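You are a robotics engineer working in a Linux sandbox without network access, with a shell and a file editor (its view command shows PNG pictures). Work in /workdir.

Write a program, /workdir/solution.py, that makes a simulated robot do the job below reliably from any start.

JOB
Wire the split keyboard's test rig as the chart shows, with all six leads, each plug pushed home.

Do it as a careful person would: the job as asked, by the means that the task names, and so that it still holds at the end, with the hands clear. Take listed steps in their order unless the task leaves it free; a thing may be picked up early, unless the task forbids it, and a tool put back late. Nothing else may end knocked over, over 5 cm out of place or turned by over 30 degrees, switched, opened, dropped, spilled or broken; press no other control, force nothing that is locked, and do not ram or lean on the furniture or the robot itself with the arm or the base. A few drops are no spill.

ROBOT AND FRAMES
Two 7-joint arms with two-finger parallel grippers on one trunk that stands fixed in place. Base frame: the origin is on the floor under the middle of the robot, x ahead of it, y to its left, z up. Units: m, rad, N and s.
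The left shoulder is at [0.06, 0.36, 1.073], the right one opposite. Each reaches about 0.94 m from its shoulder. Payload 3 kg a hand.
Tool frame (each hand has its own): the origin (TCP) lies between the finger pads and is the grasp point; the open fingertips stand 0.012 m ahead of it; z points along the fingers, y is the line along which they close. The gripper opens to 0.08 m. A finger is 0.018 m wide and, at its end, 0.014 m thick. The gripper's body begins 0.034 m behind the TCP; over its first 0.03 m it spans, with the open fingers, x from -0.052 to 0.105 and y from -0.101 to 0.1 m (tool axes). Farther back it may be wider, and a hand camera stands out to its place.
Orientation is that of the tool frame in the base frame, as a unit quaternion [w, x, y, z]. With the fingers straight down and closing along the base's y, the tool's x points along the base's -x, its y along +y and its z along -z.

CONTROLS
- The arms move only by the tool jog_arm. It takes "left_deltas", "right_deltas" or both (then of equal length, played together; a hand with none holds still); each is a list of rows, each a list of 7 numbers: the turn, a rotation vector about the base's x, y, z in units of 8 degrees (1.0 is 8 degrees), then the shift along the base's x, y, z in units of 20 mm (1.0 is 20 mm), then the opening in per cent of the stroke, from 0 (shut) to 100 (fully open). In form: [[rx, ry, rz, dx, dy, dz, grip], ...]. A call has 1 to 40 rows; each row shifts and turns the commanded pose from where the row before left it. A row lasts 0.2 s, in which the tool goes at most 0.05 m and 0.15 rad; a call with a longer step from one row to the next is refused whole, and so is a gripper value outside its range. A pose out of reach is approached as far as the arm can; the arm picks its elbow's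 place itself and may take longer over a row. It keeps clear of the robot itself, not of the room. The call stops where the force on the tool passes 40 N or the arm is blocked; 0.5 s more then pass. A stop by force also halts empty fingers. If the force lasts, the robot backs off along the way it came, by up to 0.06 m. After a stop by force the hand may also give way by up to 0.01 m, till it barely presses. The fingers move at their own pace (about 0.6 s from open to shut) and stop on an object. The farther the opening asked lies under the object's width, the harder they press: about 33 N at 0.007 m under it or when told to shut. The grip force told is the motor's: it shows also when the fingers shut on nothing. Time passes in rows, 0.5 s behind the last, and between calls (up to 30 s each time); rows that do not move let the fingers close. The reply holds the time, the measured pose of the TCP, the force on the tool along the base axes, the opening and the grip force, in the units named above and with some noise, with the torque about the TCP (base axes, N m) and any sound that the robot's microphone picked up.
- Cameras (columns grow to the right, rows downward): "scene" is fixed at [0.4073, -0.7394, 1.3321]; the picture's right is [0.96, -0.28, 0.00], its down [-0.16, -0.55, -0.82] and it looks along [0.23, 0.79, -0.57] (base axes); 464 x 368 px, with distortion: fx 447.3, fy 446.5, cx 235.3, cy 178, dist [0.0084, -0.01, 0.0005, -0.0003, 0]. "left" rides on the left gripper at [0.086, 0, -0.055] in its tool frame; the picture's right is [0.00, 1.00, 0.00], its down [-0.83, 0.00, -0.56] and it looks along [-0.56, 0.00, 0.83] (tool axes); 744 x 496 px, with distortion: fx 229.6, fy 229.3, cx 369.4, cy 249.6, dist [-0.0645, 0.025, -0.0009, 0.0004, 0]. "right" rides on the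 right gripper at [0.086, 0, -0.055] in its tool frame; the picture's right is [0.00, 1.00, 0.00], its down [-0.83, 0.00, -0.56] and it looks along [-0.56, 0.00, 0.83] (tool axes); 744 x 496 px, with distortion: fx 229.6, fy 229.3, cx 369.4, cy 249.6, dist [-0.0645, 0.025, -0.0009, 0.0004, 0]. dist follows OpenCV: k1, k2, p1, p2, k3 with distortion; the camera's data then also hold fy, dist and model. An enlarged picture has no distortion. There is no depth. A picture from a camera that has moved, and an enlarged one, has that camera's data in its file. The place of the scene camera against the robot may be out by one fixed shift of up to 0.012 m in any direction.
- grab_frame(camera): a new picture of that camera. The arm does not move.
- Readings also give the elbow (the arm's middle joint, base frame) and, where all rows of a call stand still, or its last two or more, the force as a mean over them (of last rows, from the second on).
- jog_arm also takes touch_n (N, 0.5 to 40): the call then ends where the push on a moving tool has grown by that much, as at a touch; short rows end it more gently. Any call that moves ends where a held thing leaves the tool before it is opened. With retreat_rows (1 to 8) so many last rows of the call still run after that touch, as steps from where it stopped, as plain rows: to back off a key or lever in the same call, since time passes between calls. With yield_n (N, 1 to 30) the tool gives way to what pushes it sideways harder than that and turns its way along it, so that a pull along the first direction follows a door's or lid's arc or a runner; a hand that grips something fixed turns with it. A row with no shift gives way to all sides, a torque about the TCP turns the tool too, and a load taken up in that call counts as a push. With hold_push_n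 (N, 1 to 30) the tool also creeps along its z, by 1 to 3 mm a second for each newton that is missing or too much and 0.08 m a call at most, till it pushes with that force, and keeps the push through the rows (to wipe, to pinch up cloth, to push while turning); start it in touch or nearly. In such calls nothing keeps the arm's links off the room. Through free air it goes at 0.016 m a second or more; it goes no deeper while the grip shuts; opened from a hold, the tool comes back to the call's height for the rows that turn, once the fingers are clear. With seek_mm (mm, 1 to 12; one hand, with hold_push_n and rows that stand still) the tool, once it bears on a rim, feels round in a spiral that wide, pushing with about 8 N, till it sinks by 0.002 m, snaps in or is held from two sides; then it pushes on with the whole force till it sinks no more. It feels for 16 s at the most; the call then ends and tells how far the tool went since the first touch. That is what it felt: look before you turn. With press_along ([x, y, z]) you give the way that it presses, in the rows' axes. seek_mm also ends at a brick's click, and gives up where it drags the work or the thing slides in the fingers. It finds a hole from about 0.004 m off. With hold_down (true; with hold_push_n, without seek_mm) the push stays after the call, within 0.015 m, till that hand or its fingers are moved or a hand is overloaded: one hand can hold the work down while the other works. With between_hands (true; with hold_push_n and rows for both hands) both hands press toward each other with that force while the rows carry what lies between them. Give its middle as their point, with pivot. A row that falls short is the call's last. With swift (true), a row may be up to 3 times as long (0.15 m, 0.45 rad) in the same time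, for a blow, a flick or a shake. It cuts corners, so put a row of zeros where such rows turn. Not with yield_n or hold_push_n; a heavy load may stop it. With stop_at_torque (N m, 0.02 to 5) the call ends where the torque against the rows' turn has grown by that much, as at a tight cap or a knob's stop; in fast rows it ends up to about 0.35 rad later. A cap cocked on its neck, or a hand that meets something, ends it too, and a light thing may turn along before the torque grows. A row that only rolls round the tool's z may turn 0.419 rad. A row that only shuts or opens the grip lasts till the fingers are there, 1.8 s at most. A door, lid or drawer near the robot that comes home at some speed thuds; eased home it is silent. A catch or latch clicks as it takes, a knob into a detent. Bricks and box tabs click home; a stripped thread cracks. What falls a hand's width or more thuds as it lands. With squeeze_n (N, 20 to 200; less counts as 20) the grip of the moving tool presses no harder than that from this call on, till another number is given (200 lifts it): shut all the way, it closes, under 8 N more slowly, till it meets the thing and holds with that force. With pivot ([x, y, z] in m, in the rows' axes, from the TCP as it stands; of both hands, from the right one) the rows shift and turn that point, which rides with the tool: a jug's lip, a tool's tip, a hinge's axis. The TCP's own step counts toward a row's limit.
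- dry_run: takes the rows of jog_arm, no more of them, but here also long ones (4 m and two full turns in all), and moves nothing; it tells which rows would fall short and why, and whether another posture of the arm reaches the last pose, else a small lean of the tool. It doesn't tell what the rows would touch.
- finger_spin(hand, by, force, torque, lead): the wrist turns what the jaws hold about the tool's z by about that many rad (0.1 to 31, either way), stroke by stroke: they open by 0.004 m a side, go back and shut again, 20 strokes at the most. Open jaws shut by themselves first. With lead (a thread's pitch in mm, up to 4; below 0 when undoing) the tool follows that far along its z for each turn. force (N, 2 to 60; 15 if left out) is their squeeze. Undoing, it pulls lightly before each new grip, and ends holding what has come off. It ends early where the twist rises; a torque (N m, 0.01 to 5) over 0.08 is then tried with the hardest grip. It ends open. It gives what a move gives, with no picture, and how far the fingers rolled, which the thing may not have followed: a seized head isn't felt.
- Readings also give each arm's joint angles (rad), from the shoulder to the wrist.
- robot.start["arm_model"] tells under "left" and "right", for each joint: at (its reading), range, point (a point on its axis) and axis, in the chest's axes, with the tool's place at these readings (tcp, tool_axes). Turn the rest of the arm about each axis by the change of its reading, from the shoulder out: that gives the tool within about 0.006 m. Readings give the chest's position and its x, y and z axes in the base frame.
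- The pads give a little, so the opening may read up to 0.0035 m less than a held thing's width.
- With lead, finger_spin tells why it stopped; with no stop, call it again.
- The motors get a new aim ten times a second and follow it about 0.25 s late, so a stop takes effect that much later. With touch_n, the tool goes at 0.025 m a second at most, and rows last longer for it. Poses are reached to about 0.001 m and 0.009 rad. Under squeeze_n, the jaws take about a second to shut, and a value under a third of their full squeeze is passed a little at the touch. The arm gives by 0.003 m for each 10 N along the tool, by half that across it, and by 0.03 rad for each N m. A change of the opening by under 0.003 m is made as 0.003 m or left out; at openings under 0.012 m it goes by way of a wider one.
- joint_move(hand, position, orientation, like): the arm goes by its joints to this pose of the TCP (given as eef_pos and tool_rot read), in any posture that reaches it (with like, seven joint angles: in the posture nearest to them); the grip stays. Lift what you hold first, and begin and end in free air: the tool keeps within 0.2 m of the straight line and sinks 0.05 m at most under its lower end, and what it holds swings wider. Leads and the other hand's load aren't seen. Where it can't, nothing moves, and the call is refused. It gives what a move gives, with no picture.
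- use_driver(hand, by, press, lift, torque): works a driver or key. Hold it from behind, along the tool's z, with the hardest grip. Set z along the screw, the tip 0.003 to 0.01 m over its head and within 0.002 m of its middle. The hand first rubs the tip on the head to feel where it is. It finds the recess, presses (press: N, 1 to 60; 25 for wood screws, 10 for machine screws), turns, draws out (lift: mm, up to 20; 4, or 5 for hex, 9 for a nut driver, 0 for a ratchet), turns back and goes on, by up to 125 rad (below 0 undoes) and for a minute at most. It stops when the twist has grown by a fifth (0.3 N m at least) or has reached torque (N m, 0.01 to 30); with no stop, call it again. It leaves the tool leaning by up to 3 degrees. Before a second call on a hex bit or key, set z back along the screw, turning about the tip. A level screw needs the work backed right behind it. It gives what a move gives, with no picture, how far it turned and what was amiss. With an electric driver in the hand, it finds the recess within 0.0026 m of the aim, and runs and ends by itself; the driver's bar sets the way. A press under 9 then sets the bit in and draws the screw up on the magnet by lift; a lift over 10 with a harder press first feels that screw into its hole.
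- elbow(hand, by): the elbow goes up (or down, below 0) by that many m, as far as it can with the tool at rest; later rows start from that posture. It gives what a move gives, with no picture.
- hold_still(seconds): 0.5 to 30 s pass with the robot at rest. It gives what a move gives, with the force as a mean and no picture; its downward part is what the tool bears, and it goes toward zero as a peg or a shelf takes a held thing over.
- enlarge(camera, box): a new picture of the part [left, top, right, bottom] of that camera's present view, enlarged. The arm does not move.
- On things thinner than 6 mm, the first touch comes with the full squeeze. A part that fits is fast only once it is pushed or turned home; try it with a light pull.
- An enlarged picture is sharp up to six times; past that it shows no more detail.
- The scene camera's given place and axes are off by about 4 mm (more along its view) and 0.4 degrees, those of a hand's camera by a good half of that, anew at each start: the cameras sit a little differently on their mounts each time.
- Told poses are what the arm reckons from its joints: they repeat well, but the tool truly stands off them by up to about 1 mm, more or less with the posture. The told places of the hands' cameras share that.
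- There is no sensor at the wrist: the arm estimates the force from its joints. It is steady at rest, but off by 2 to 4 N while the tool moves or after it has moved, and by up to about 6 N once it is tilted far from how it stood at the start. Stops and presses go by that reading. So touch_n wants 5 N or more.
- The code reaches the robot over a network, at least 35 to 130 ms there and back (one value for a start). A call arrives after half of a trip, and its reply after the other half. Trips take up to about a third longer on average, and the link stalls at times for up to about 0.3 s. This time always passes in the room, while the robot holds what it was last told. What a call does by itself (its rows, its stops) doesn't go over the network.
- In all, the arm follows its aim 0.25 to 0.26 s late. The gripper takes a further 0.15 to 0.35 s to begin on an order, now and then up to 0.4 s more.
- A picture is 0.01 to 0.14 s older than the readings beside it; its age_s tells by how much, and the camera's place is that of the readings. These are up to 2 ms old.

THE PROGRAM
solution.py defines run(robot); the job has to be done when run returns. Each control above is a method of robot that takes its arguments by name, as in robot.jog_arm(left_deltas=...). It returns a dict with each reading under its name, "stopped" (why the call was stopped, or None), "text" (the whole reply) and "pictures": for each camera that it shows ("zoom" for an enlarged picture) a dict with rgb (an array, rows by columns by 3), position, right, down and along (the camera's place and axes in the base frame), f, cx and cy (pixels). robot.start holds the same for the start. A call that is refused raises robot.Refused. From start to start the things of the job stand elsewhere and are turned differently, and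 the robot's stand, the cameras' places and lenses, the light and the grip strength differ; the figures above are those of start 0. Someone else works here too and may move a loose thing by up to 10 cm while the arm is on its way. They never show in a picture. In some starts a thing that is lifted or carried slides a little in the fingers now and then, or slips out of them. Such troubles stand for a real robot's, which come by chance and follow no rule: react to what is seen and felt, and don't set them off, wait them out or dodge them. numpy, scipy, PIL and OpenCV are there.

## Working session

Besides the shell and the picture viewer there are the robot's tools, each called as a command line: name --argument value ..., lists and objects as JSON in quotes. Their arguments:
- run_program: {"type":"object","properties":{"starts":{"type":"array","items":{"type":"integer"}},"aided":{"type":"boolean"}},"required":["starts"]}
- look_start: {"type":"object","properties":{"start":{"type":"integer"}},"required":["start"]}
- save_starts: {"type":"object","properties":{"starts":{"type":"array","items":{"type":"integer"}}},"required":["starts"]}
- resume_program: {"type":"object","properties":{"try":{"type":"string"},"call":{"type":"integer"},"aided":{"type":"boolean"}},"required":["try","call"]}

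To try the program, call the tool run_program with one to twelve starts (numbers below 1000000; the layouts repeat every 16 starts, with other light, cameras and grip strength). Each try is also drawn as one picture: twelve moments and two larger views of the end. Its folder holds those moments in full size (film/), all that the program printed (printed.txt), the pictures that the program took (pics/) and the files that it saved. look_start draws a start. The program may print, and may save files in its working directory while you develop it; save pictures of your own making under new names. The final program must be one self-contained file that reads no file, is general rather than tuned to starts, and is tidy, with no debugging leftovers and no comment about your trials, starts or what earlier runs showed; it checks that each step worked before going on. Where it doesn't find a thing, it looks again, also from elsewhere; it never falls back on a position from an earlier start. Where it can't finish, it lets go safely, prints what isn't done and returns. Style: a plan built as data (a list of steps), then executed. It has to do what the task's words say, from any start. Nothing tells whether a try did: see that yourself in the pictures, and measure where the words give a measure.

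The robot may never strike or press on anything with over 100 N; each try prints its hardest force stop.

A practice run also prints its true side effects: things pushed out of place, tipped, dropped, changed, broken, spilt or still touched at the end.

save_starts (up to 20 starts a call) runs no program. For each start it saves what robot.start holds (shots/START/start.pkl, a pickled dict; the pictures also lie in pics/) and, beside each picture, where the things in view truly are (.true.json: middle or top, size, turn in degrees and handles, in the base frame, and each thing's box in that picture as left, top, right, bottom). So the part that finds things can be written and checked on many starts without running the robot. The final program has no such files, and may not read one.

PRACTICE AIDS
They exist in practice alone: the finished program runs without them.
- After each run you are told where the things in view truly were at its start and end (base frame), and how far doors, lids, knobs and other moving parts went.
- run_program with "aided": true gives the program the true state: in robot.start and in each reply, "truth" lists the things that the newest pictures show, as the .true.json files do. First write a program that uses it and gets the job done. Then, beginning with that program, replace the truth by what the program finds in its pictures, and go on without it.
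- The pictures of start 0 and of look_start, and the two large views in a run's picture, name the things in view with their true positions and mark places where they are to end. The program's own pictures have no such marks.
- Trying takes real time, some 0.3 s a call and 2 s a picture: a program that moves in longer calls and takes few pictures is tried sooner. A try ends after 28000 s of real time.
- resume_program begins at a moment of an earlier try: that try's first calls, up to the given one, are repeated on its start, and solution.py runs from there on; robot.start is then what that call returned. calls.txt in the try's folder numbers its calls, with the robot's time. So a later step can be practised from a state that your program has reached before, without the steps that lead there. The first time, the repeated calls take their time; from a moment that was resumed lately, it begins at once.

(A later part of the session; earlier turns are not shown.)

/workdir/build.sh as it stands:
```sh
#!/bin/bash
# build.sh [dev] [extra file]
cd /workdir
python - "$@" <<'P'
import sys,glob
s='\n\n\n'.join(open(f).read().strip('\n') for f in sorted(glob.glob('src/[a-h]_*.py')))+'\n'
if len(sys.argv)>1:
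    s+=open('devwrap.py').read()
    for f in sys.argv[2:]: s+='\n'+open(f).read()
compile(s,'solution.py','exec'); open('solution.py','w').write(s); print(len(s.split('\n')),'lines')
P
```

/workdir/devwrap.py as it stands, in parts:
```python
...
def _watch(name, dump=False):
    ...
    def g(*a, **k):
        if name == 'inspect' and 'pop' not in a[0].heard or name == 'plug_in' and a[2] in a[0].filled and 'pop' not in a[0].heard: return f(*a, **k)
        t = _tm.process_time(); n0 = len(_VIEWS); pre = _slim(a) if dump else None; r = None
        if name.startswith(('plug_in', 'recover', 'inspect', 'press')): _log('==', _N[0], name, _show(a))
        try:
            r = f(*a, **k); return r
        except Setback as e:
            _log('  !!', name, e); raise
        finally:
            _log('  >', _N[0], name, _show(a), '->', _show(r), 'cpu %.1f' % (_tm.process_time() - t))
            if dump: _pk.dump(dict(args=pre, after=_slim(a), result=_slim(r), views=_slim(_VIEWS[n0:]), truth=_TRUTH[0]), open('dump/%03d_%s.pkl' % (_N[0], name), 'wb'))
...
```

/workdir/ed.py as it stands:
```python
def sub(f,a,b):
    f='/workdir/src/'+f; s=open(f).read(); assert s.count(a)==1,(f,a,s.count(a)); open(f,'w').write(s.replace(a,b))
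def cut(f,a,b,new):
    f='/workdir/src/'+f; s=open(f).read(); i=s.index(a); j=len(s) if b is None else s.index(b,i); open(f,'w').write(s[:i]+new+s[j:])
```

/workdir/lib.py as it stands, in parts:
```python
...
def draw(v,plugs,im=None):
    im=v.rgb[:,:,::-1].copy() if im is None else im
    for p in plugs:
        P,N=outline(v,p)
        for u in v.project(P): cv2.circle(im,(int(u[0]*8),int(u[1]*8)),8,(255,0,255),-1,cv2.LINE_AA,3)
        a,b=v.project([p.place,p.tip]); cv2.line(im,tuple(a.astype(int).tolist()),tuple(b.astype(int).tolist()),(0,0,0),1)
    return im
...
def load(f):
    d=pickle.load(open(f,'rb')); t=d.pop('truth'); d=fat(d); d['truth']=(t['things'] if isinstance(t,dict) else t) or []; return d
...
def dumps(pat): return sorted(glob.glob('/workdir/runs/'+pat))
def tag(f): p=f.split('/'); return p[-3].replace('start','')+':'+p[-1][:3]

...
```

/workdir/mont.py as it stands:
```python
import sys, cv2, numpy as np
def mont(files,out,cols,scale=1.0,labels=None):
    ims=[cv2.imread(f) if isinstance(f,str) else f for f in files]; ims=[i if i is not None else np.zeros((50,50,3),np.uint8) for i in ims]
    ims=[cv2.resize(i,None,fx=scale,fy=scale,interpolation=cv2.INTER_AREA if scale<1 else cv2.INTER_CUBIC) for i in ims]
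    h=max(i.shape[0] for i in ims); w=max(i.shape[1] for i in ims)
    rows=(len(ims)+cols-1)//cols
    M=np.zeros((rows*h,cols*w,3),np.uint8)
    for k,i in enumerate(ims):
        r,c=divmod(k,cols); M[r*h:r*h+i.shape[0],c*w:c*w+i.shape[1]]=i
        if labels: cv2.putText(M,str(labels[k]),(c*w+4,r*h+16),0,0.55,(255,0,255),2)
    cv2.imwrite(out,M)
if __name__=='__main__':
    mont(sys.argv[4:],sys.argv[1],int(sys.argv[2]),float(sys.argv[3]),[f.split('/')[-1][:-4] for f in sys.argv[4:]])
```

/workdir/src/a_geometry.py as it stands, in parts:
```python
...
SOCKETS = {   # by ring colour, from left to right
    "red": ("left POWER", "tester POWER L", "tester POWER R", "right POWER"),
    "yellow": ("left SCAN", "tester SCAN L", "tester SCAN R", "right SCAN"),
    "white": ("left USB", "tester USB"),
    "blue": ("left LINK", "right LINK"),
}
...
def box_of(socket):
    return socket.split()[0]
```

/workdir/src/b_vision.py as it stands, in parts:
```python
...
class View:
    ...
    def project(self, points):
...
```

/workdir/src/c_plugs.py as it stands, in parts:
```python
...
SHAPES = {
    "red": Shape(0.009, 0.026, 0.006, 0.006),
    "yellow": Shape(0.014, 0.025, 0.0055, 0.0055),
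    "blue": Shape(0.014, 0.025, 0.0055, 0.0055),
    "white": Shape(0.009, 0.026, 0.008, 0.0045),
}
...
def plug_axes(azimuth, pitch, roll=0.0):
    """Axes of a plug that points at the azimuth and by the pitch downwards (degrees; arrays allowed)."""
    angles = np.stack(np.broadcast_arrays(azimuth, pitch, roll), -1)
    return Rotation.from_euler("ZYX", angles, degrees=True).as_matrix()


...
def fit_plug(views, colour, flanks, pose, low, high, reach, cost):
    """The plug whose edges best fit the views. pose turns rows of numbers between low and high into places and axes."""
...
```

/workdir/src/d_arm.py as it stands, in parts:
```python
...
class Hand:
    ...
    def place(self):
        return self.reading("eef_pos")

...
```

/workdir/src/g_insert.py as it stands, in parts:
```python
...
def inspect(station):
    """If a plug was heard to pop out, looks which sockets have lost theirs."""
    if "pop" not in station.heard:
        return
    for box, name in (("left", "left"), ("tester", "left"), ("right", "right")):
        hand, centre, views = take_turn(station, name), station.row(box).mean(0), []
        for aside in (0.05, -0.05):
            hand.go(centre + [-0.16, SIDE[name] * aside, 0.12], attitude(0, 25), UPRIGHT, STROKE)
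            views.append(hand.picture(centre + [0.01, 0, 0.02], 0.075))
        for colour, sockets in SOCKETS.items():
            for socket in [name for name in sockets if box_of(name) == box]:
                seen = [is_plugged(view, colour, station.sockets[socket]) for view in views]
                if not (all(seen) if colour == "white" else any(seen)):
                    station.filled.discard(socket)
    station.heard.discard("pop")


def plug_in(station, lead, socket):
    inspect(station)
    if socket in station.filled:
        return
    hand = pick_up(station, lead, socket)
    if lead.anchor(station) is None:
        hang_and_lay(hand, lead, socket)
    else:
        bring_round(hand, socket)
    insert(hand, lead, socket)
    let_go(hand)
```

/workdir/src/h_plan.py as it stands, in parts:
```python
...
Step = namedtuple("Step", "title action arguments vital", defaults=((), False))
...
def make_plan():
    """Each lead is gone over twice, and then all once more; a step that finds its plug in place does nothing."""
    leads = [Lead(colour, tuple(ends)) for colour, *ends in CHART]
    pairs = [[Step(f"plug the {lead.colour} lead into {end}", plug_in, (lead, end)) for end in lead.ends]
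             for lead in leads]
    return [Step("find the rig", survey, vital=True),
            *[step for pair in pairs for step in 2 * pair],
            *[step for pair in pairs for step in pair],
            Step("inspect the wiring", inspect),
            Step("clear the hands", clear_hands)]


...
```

```bash
cd /workdir && cat > t50.py <<'E'
from lib import *
import sys
def measure_standing(views, colour, mouth):
    def pose(trials):
        return mouth + SHAPES[colour].body / 2 * Z + trials[:, :3], plug_axes(180 + trials[:, 3], 90)
    span = np.array([0.012, 0.012, 0.008, 8])
    return fit_plug(views, colour, True, pose, -span, span, 0.003, np.zeros(4))
ims=[]
for f in sum((dumps(a+'/dump/*inspect.pkl') for a in sys.argv[1:]),[]):
    d=load(f); V=d['views']; S=d['after'][0]
    if len(V)<6: continue
    out=[]
    for k,box in enumerate(('left','tester','right')):
        vs=V[2*k:2*k+2]; P=[]
        for colour,names in SOCKETS.items():
            for n in names:
                if box_of(n)!=box: continue
                t=time.time(); p=measure_standing(vs,colour,S.sockets[n]); e=(p.place-S.sockets[n]-SHAPES[colour].body/2*Z)*1000
                out.append('%-15s %s %s q%.2f %.1fs'%(n,'in ' if n in S.filled else 'OUT',e.round(1),p.quality,time.time()-t)); P.append(p)
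        ims+= [draw(v,P) for v in vs]
    print(tag(f)); print('\n'.join(out))
mont(ims[-12:],'view/a.png',3,0.8)
E
python t50.py '035_start8[03]' '039*'
```

```text
035_80:401
left POWER      in  [ 0.1 -0.4  0.8] q0.69 1.1s
left SCAN       OUT [-9.8 -1.1  2.4] q0.20 1.1s
left USB        in  [-1.5 -1.  -8. ] q0.21 0.9s
left LINK       OUT [-1.6 -2.1 -1.5] q0.12 1.0s
tester POWER L  in  [-0.6 -0.5  0.7] q0.69 1.1s
tester POWER R  in  [-0.7 -0.3  0.8] q0.70 1.1s
tester SCAN L   in  [-1.1 -0.6  1.3] q0.71 1.1s
tester SCAN R   OUT [ 0.1 -3.7 -2.7] q0.17 1.1s
tester USB      in  [-4.7 -0.3  1.5] q0.36 0.9s
right POWER     in  [0.8 1.4 0.9] q0.70 1.2s
right SCAN      OUT [-11.6   2.1   3.8] q0.20 1.1s
right LINK      OUT [-3.9  2.2 -0.3] q0.13 1.1s
035_83:515
left POWER      in  [1.2 1.  0.7] q0.68 1.1s
left SCAN       in  [1.4 0.8 1.2] q0.62 1.1s
left USB        in  [ 1.2 -0.1 -0.1] q0.52 0.9s
left LINK       in  [-0.1  0.4  1.4] q0.62 1.1s
tester POWER L  in  [-0.1  0.2  0.3] q0.69 1.1s
tester POWER R  in  [0.1 0.5 0.4] q0.61 1.0s
tester SCAN L   in  [-0.1  0.4  1.1] q0.65 1.0s
tester SCAN R   in  [-0.8  0.6  1.5] q0.65 1.1s
tester USB      in  [-1.1  0.5 -0.1] q0.39 0.9s
right POWER     in  [-0.2  0.4  0.9] q0.64 1.1s
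right SCAN      in  [-0.3  0.9  3. ] q0.60 1.1s
right LINK      OUT [-5.  -2.9  0.7] q0.11 1.1s
039_92:558
left POWER      in  [-0.6  0.6  0.4] q0.72 1.1s
left SCAN       in  [0.1 0.7 1.5] q0.70 1.1s
left USB        in  [0.6 0.1 6.9] q0.30 0.9s
left LINK       in  [-0.3  0.7  1.4] q0.72 1.0s
tester POWER L  in  [0.3 0.5 0.3] q0.70 1.0s
tester POWER R  in  [0.2 0.8 0.2] q0.69 1.0s
tester SCAN L   in  [-0.4  0.4  1.5] q0.71 1.0s
tester SCAN R   in  [0.1 0.8 1.4] q0.70 1.0s
tester USB      in  [-0.2  1.2  0.2] q0.34 0.8s
right POWER     in  [-0.3  0.5  0.6] q0.67 1.0s
right SCAN      in  [0.2 0.8 3. ] q0.62 1.0s
right LINK      OUT [-3.7 -0.4 -0.1] q0.12 1.0s
```

View /workdir/view/a.png

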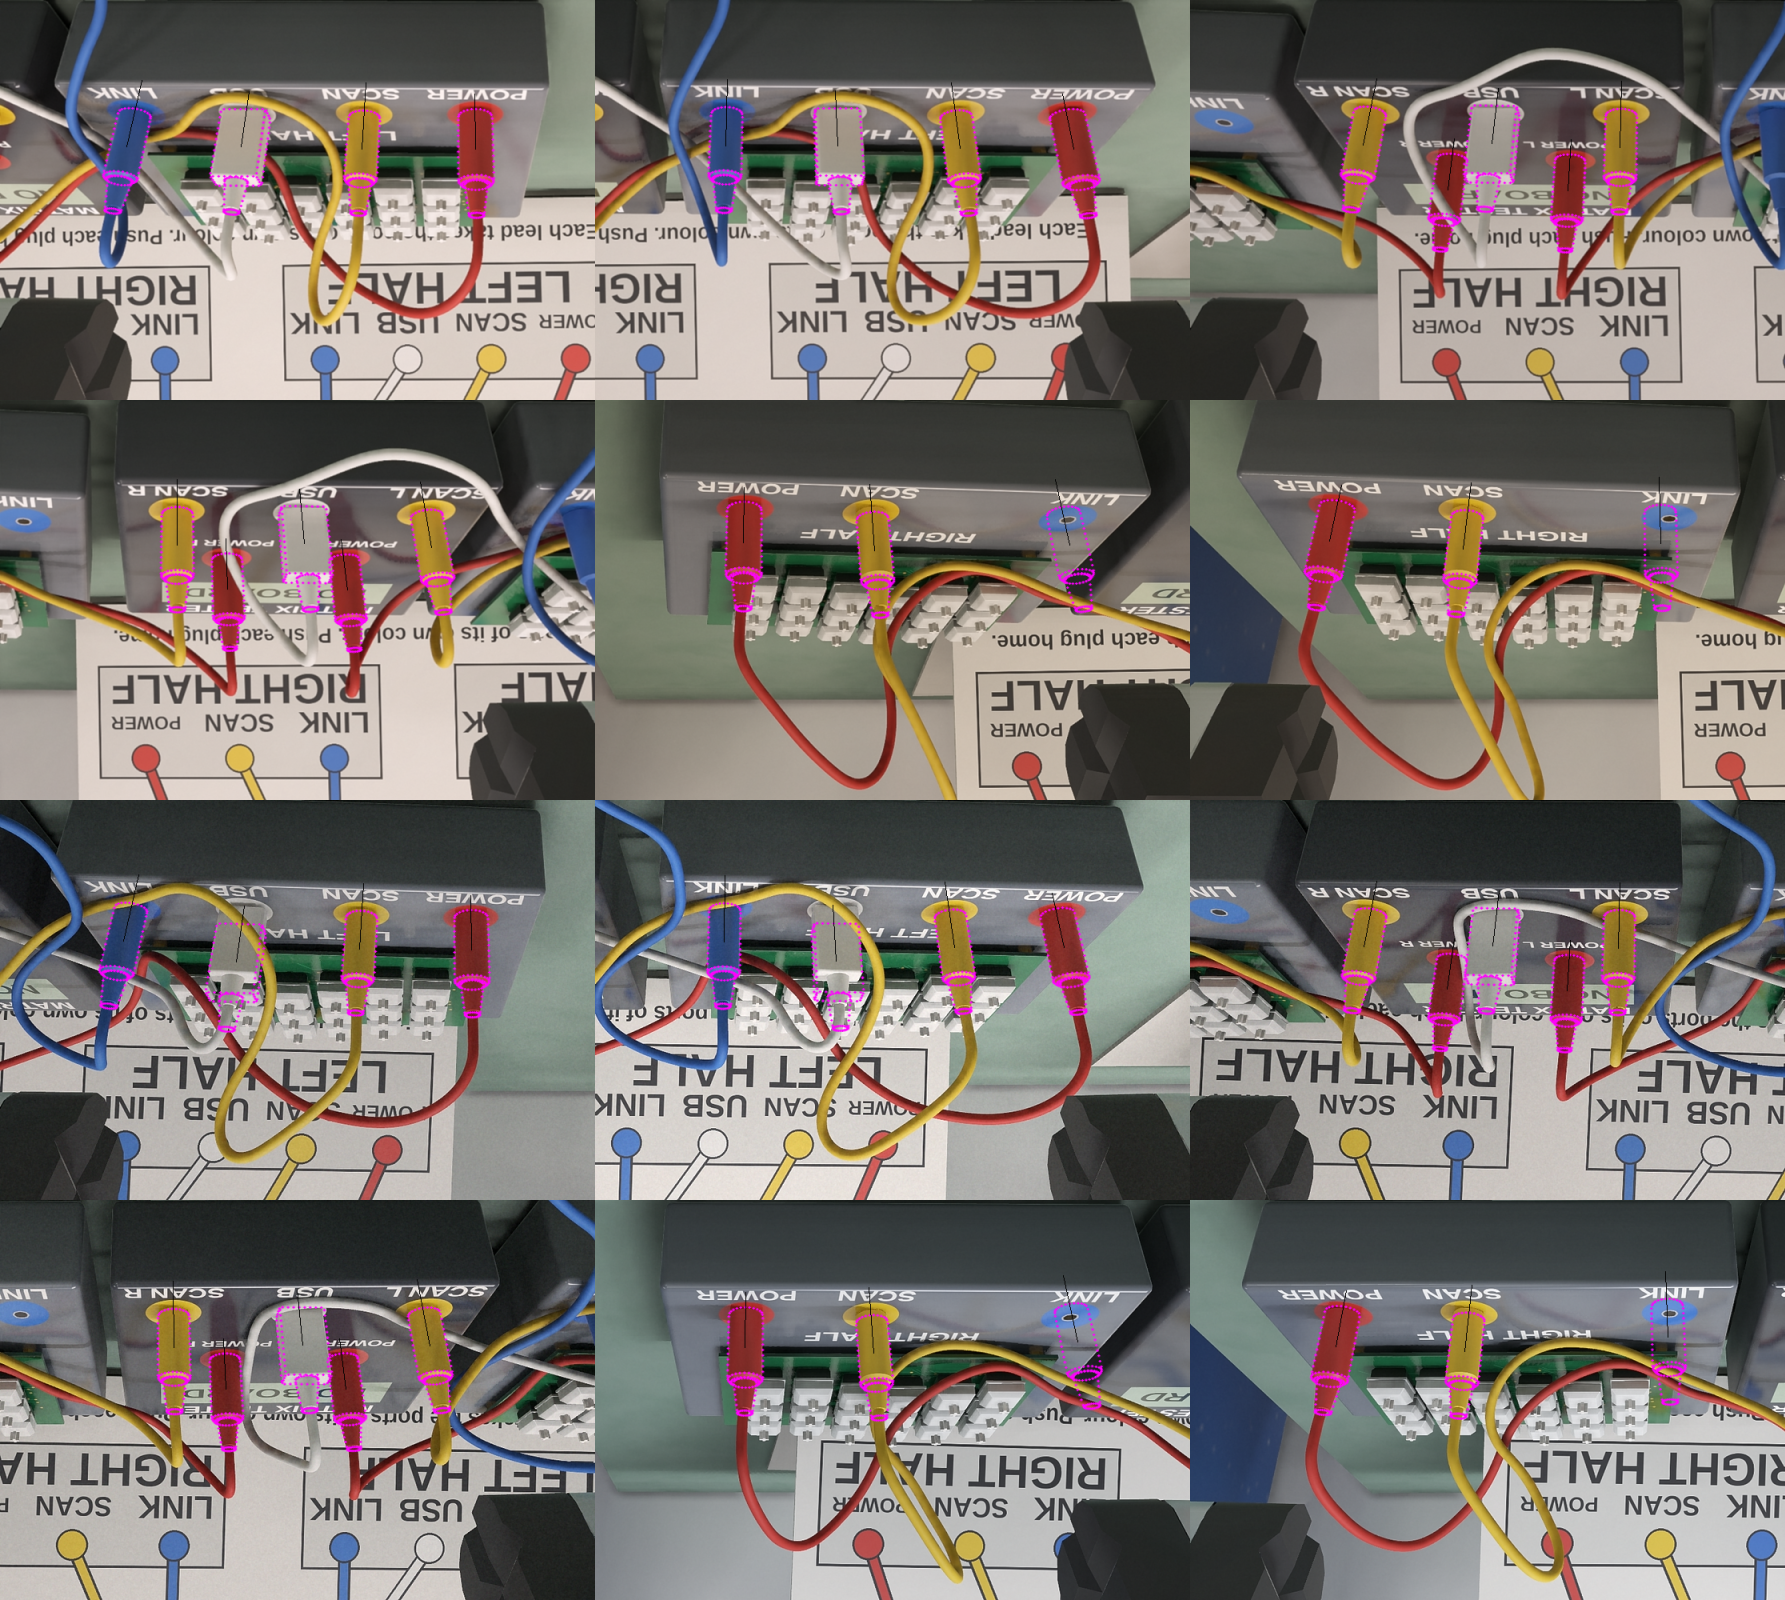

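```bash
cd /workdir && cat > t51.py <<'E'
from lib import *
import sys
# rectified front views of plugs: vertical plane through the socket, 10 px/mm, lines at seated body top
ims=[];lab=[]
for f in sum((dumps(a+'/dump/*inspect.pkl') for a in sys.argv[1:]),[]):
    d=load(f); V=d['views']; S=d['after'][0]
    if len(V)<6: continue
    for n in ('left SCAN','tester SCAN L','tester SCAN R','right SCAN'):
        k=('left','tester','right').index(box_of(n)); m=S.sockets[n]
        v=min(V[2*k:2*k+2],key=lambda v:abs(v.place[1]-m[1]))
        zz,yy=np.meshgrid(np.arange(0.042,-0.012,-0.0001),np.arange(0.016,-0.016,-0.0001),indexing='ij')
        P=m+np.stack([0*yy,yy,zz],-1); uv=v.project(P.reshape(-1,3)).reshape(*zz.shape,2).astype(np.float32)
        im=cv2.remap(v.rgb[:,:,::-1].copy(),uv[...,0],uv[...,1],cv2.INTER_CUBIC)
        for z in (0,0.025,0.036):
            r=int((0.042-z)*1e4); im[r,:70]=(255,0,255); im[r,-70:]=(255,0,255)
        ims.append(im); lab.append(tag(f)[4:7]+n)
mont(ims,'view/a.png',4,1,lab)
E
python t51.py '035_start83' '039*'
```

```text
(no output)
```

View /workdir/view/a.png

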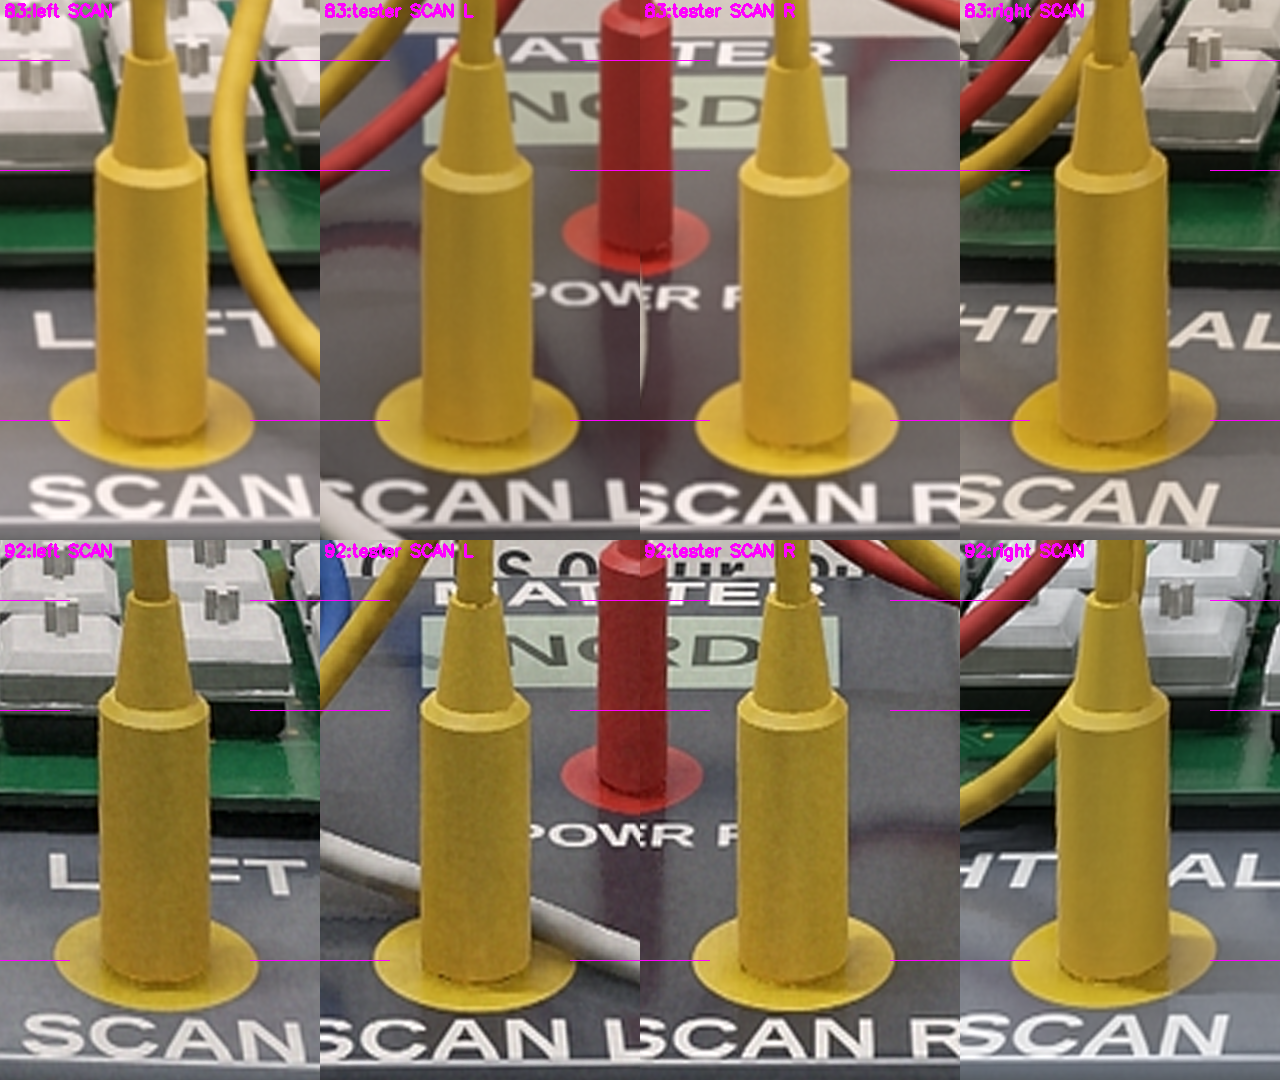

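```bash
cd /workdir && python - <<'E'
from ed import *
sub('g_insert.py','''    """If a plug was heard to pop out, looks which sockets have lost theirs."""
    if "pop" not in station.heard:
        return
    for box, name in (("left", "left"), ("tester", "left"), ("right", "right")):
''','''    """Looks the wiring over, and notes which sockets have lost their plugs."""
    for box, name in (("right", "right"), ("tester", "left"), ("left", "left")):
''')
sub('g_insert.py','''def plug_in(station, lead, socket):
    inspect(station)
''','''def heed_pops(station):
    if "pop" in station.heard:
        inspect(station)


def plug_in(station, lead, socket):
    heed_pops(station)
''')
sub('h_plan.py','''            *[step for pair in pairs for step in pair],
            Step("inspect the wiring", inspect),
''','''            Step("look the wiring over", inspect),
            *[step for pair in pairs for step in pair],
            Step("make sure that nothing has come out", heed_pops),
''')
sub('h_plan.py','''Each lead is gone over twice, and then all once more; a step that finds its plug in place does nothing.''','''Each lead is gone over twice, and all again after a look; a step that finds its plug in place does nothing.''')
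s=open('devwrap.py').read()
s=s.replace("if name == 'inspect' and 'pop' not in a[0].heard or name == 'plug_in'","if name == 'plug_in'")
open('devwrap.py','w').write(s)
E
sed -i "s/for k,box in enumerate(('left','tester','right'))/for k,box in enumerate(('right','tester','left'))/" t50.py; sed -i "s/k=('left','tester','right').index/k=('right','tester','left').index/" t51.py
awk 'length>120' src/*.py; cat src/a_geometry.py src/b_vision.py
```

```text
"""Wires the split keyboard's test rig: six leads, twelve plugs, each pushed home."""
import re
from collections import namedtuple
from contextlib import suppress
from dataclasses import dataclass
from functools import lru_cache

import cv2
import numpy as np
from scipy.optimize import least_squares
from scipy.spatial import ConvexHull
from scipy.spatial.transform import Rotation

X, Y, Z = np.eye(3)
HANDS = ("left", "right")
SIDE = {"left": 1, "right": -1}


# ---------------------------------------------------------------- geometry

def unit(v):
    return v / np.linalg.norm(v, axis=-1, keepdims=True)


def turn(axis, degrees):
    return Rotation.from_rotvec(np.radians(degrees) * axis).as_matrix()


def turn_between(a, b):
    """The rotation vector that takes attitude a to attitude b."""
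    return Rotation.from_matrix(b @ np.swapaxes(a, -1, -2)).as_rotvec()


def attitude(azimuth, tilt, roll=0.0):
    """Fingers down, rolled about themselves, then tilted towards the azimuth (degrees)."""
    return turn(Z, azimuth) @ turn(Y, -tilt) @ turn(Z, roll) @ np.diag([-1.0, 1.0, -1.0])


def heading(v):
    return np.degrees(np.arctan2(v[1], v[0]))


def at_height(p, z):
    return np.array([p[0], p[1], z])


# ---------------------------------------------------------------- the rig

SOCKETS = {   # by ring colour, from left to right
    "red": ("left POWER", "tester POWER L", "tester POWER R", "right POWER"),
    "yellow": ("left SCAN", "tester SCAN L", "tester SCAN R", "right SCAN"),
    "white": ("left USB", "tester USB"),
    "blue": ("left LINK", "right LINK"),
}
FRONT_ROW = ("left POWER", "left SCAN", "left USB", "left LINK", "tester SCAN L", "tester USB",
             "tester SCAN R", "right LINK", "right SCAN", "right POWER")


def box_of(socket):
    return socket.split()[0]
# ---------------------------------------------------------------- pictures

MAT_TINT = np.array([0.885, 1.0, 0.935], np.float32)   # the bench mat under white light
RING_RADIUS = 0.0096
RING_LOOK = {   # the mix of channels that sets a ring off from its box, and its hole's half sizes
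    "red": ((1, -1, 0), (0.0036, 0.0036)),
    "yellow": ((0.5, 0.5, -1), (0.0022, 0.0022)),
    "blue": ((-1, 0, 1), (0.0022, 0.0022)),
    "white": ((0.33, 0.33, 0.33), (0.0026, 0.0064)),
}
CIRCLE = np.array([[np.cos(a), np.sin(a), 0] for a in np.arange(24) * np.pi / 12])


def ramp(value, low, high):
    return np.clip((value - low) / (high - low), 0, 1)


class View:
    """A hand camera's picture, with the camera's place and with colours relative to the mat."""

    def __init__(self, picture, hand, tool_axes, mount=np.zeros(6), mat=None):
        self.hand, self.tool_axes, self.rgb = hand, tool_axes, picture["rgb"]
        self.told_place = np.array(picture["position"], float)
        self.told_axes = np.array([picture[k] for k in ("right", "down", "along")], float).T
        self.focal = np.array([picture["f"], picture.get("fy", picture["f"])], float)
        self.centre = np.array([picture["cx"], picture["cy"]], float)
        dist = picture.get("dist")
        self.dist = np.zeros(5) if dist is None else np.array(dist, float)
        self.mat, self.maps = mat, {}
        self.hidden = []    # sets of points whose hulls block the view
        self.remount(mount)

    def remount(self, mount):
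        """Corrects the camera's place by a shift and a turn, both in tool axes."""
        self.place = self.told_place + self.tool_axes @ mount[:3]
        self.axes = Rotation.from_rotvec(self.tool_axes @ mount[3:]).as_matrix() @ self.told_axes

    def project(self, points):
        p = (np.asarray(points) - self.place) @ self.axes
        depth = np.maximum(p[..., 2], 1e-3)
        x, y = p[..., 0] / depth, p[..., 1] / depth
        k1, k2, p1, p2, k3 = self.dist
        r = np.minimum(x * x + y * y, 9.0)
        gain = 1 + r * (k1 + r * (k2 + r * k3))
        bent = np.stack([x * gain + 2 * p1 * x * y + p2 * (r + 2 * x * x),
                         y * gain + p1 * (r + 2 * y * y) + 2 * p2 * x * y], -1)
        return self.centre + self.focal * bent

    def shows(self, points, border=0):
        uv = self.project(points)
        return ((uv >= border) & (uv <= np.array(self.rgb.shape[1::-1]) - 1 - border)).all(-1)

    def sample(self, image, points):
        """The image's values where the points are seen."""
        uv = np.clip(self.project(points), -9, 9999).astype(np.float32).reshape(-1, 2)
        rows = np.resize(uv, (len(uv) // 1000 + 1, 1000, 2))
        values = cv2.remap(image, rows, None, cv2.INTER_LINEAR).reshape(-1, *image.shape[2:])
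        return values[:len(uv)].reshape(points.shape[:-1] + image.shape[2:])

    def balanced(self):
        """The picture without its colour cast, and with the shadows on the mat evened out."""
        if "balanced" not in self.maps:
            rgb = cv2.GaussianBlur((self.rgb / self.mat).astype(np.float32), (0, 0), 0.4 + self.focal[0] / 1200)
            level = rgb[::4, ::4, 1]
            bare = ((np.ptp(rgb[::4, ::4], axis=-1) < 0.07 * level) & (abs(level - 0.85) < 0.4)).astype(np.float32)
            total, share = (cv2.GaussianBlur(part, (0, 0), self.focal[0] / 90) + 0.05 for part in (level * bare, bare))
            self.maps["balanced"] = rgb * MAT_TINT / cv2.resize(total / share, rgb.shape[1::-1])[..., None]
        return self.maps["balanced"]

    def tint(self, name):
        """For each pixel, how far it leans towards that lead's colour, and its brightness on a log scale."""
        if ("tint", name) not in self.maps:
            r, g, b = np.moveaxis(self.balanced(), -1, 0)
            level = np.maximum(np.maximum(r, g), b) + 0.25
            if name == "red":
                lean = r - g - 0.6 * np.maximum(g - b, 0)
            elif name == "yellow":
                lean = 1.3 * (np.minimum(r, g) - b)
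            elif name == "blue":
                lean = b - (r + g) / 2 - 0.05 * level
            else:
                cast = np.maximum(np.ptp([r, g, b], axis=0) - 0.1 * level, 0) + 3 * np.maximum(g - (r + b) / 2, 0)
                lean = level * (0.12 + 0.4 * np.log(level)) - cast
            self.maps["tint", name] = np.dstack([lean / level, np.log(level - 0.15)]).astype(np.float32)
        return self.maps["tint", name]

    def colour(self, name):
        """For each pixel, from 0 to 1, how much it has that lead's colour."""
        if name not in self.maps:
            self.maps[name] = ramp(self.tint(name)[..., 0], 0.06, 0.28)
            for points in self.hidden:
                cv2.fillConvexPoly(self.maps[name], cv2.convexHull(self.project(points).astype(np.int32)), 0)
        return self.maps[name]


def level_grid(low, high, z, step):
    xs, ys = np.arange(low[0], high[0], step), np.arange(low[1], high[1], step)
    return np.stack(np.meshgrid(xs, ys, [z], indexing="ij"), -1)[:, :, 0]


def mat_colour(view, low, high, z):
    """The colour that most of that part of the bench has."""
    grid = level_grid(low, high, z, 0.004)
    return np.median(view.sample(view.rgb, grid)[view.shows(grid)], axis=0)


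def find_rings(view, colour, low, high, z, step=0.001):
    """The socket rings of one colour in a level rectangle, best first, as (likeness, centre)."""
    grid = level_grid(low, high, z, step)
    rgb = view.sample(view.balanced(), grid)
    weights, hole = RING_LOOK[colour]
    tint = rgb @ np.array(weights, np.float32)
    reach = int(0.0125 / step)
    x, y = np.mgrid[-reach:reach + 1, -reach:reach + 1] * step
    radius = np.hypot(x, y)
    slot = np.maximum(abs(x) - hole[0], abs(y) - hole[1]) if hole[0] != hole[1] else radius - hole[0]
    drop = 0.6 if colour == "white" else 1    # the box is grey, and lighter than the hole
    model = (1 - drop * ramp(radius - RING_RADIUS, -0.001, 0.001)) * ramp(slot, -0.001, 0.001)
    likeness = np.nan_to_num(cv2.matchTemplate(tint, model.astype(np.float32), cv2.TM_CCOEFF_NORMED))
    peaks = (likeness > 0.72) & (likeness == cv2.dilate(likeness, np.ones((reach, reach), np.uint8)))
    found = []
    for i, j in zip(*np.nonzero(peaks[1:-1, 1:-1])):
        patch = likeness[i:i + 3, j:j + 3].astype(float)
        shift = [(a - c) / (2 * (a - 2 * b + c) - 1e-9) for a, b, c in (patch[:, 1], patch[1])]
        centre = grid[i + 1 + reach, j + 1 + reach] + step * np.array(shift + [0])
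        rim, around = centre + 0.0078 * CIRCLE, centre + 0.0122 * CIRCLE
        unbroken = np.sort(view.sample(view.colour(colour), rim))[1] > 0.4
        contrast = np.median(view.sample(view.balanced(), rim).max(-1)) \
            - 1.2 * np.median(view.sample(view.balanced(), around)[:, 1])
        if unbroken and contrast > 0:
            found.append((patch[1, 1], centre))
    return sorted(found, key=lambda ring: -ring[0])


def adjust(sightings, sockets, top):
    """Fits the sockets' places, their height and both cameras' mounts to (view, socket, pixel) sightings."""
    names = list(sockets)
    views = list({id(view): view for view, _, _ in sightings}.values())
    seen = [([names.index(name) for v, name, _ in sightings if v is view],
             np.array([uv for v, _, uv in sightings if v is view])) for view in views]

    def unpack(x):
        places = np.c_[x[13:].reshape(-1, 2), np.full(len(names), x[12])]
        return dict(zip(HANDS, x[:12].reshape(2, 6))), places

    def misfit(x):
        mounts, places = unpack(x)
        parts = [x[:12] / np.tile([0.003] * 3 + [0.005] * 3, 2), [(x[12] - top) / 0.01]]
        for view, (index, pixels) in zip(views, seen):
            view.remount(mounts[view.hand])
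            parts.append((view.project(places[index]) - pixels).ravel() / 0.5)
        return np.concatenate(parts)

    guess = np.r_[np.zeros(12), top, np.array([sockets[name][:2] for name in names]).ravel()]
    best = least_squares(misfit, guess, loss="soft_l1", x_scale=0.001, max_nfev=25)
    error = np.median(np.abs(misfit(best.x)[13:])) * 0.5
    mounts, places = unpack(best.x)
    return mounts, dict(zip(names, places)), error


def identify(views, low, high, top):
    """Names the rings that the views agree on. Returns the sockets and their sightings, or None."""
    sockets, sightings, rings = {}, [], {colour: [] for colour in SOCKETS}
    for view in views:
        for colour in SOCKETS:
            rings[colour] += [(likeness, view, centre) for likeness, centre in find_rings(view, colour, low, high, top)]
        view.maps.clear()
    for colour, names in SOCKETS.items():
        groups = []
        for ring in rings[colour]:
            group = next((g for g in groups if np.linalg.norm(g[0][2] - ring[2]) < 0.014), None)
            if group is None:
                groups.append(group := [])
            group.append(ring)
        groups = sorted((g for g in groups if len(g) > 1), key=lambda g: -sum(r[0] for r in g))[:len(names)]
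        if len(groups) < len(names):
            return None
        for name, group in zip(names, sorted(groups, key=lambda g: -g[0][2][1])):
            sockets[name] = np.median([centre for _, _, centre in group], axis=0)
            sightings += [(view, name, view.project(centre)) for _, view, centre in group]
    row = np.array([sockets[name] for name in FRONT_ROW])
    in_order = np.all(np.diff(row[:, 1]) < -0.025) and np.ptp(row[:, 0]) < 0.06
    return (sockets, sightings) if in_order else None
```

```bash
cd /workdir && ./build.sh dev && ls shots | sort -n | tr '\n' ' ' && python - <<'E'
import pickle,glob,numpy as np,cv2
from mont import mont
ims=[];lab=[];seen=set()
for s in sorted(int(p.split('/')[1]) for p in glob.glob('shots/*/start.pkl')):
    if s%16 in seen: continue
    seen.add(s%16)
    rgb=pickle.load(open(f'shots/{s}/start.pkl','rb'))['pictures']['scene']['rgb']
    ims.append(cv2.resize(rgb[20:330,250:,::-1],None,fx=1.6,fy=1.6,interpolation=cv2.INTER_CUBIC)); lab.append(str(s%16))
mont(ims,'view/charts.png',6,1,lab); print(len(ims))
E
```

```text
1591 lines
0 1 2 3 4 5 6 7 8 9 10 11 12 13 14 15 50 55 57 59 62 65 66 75 82 16
```

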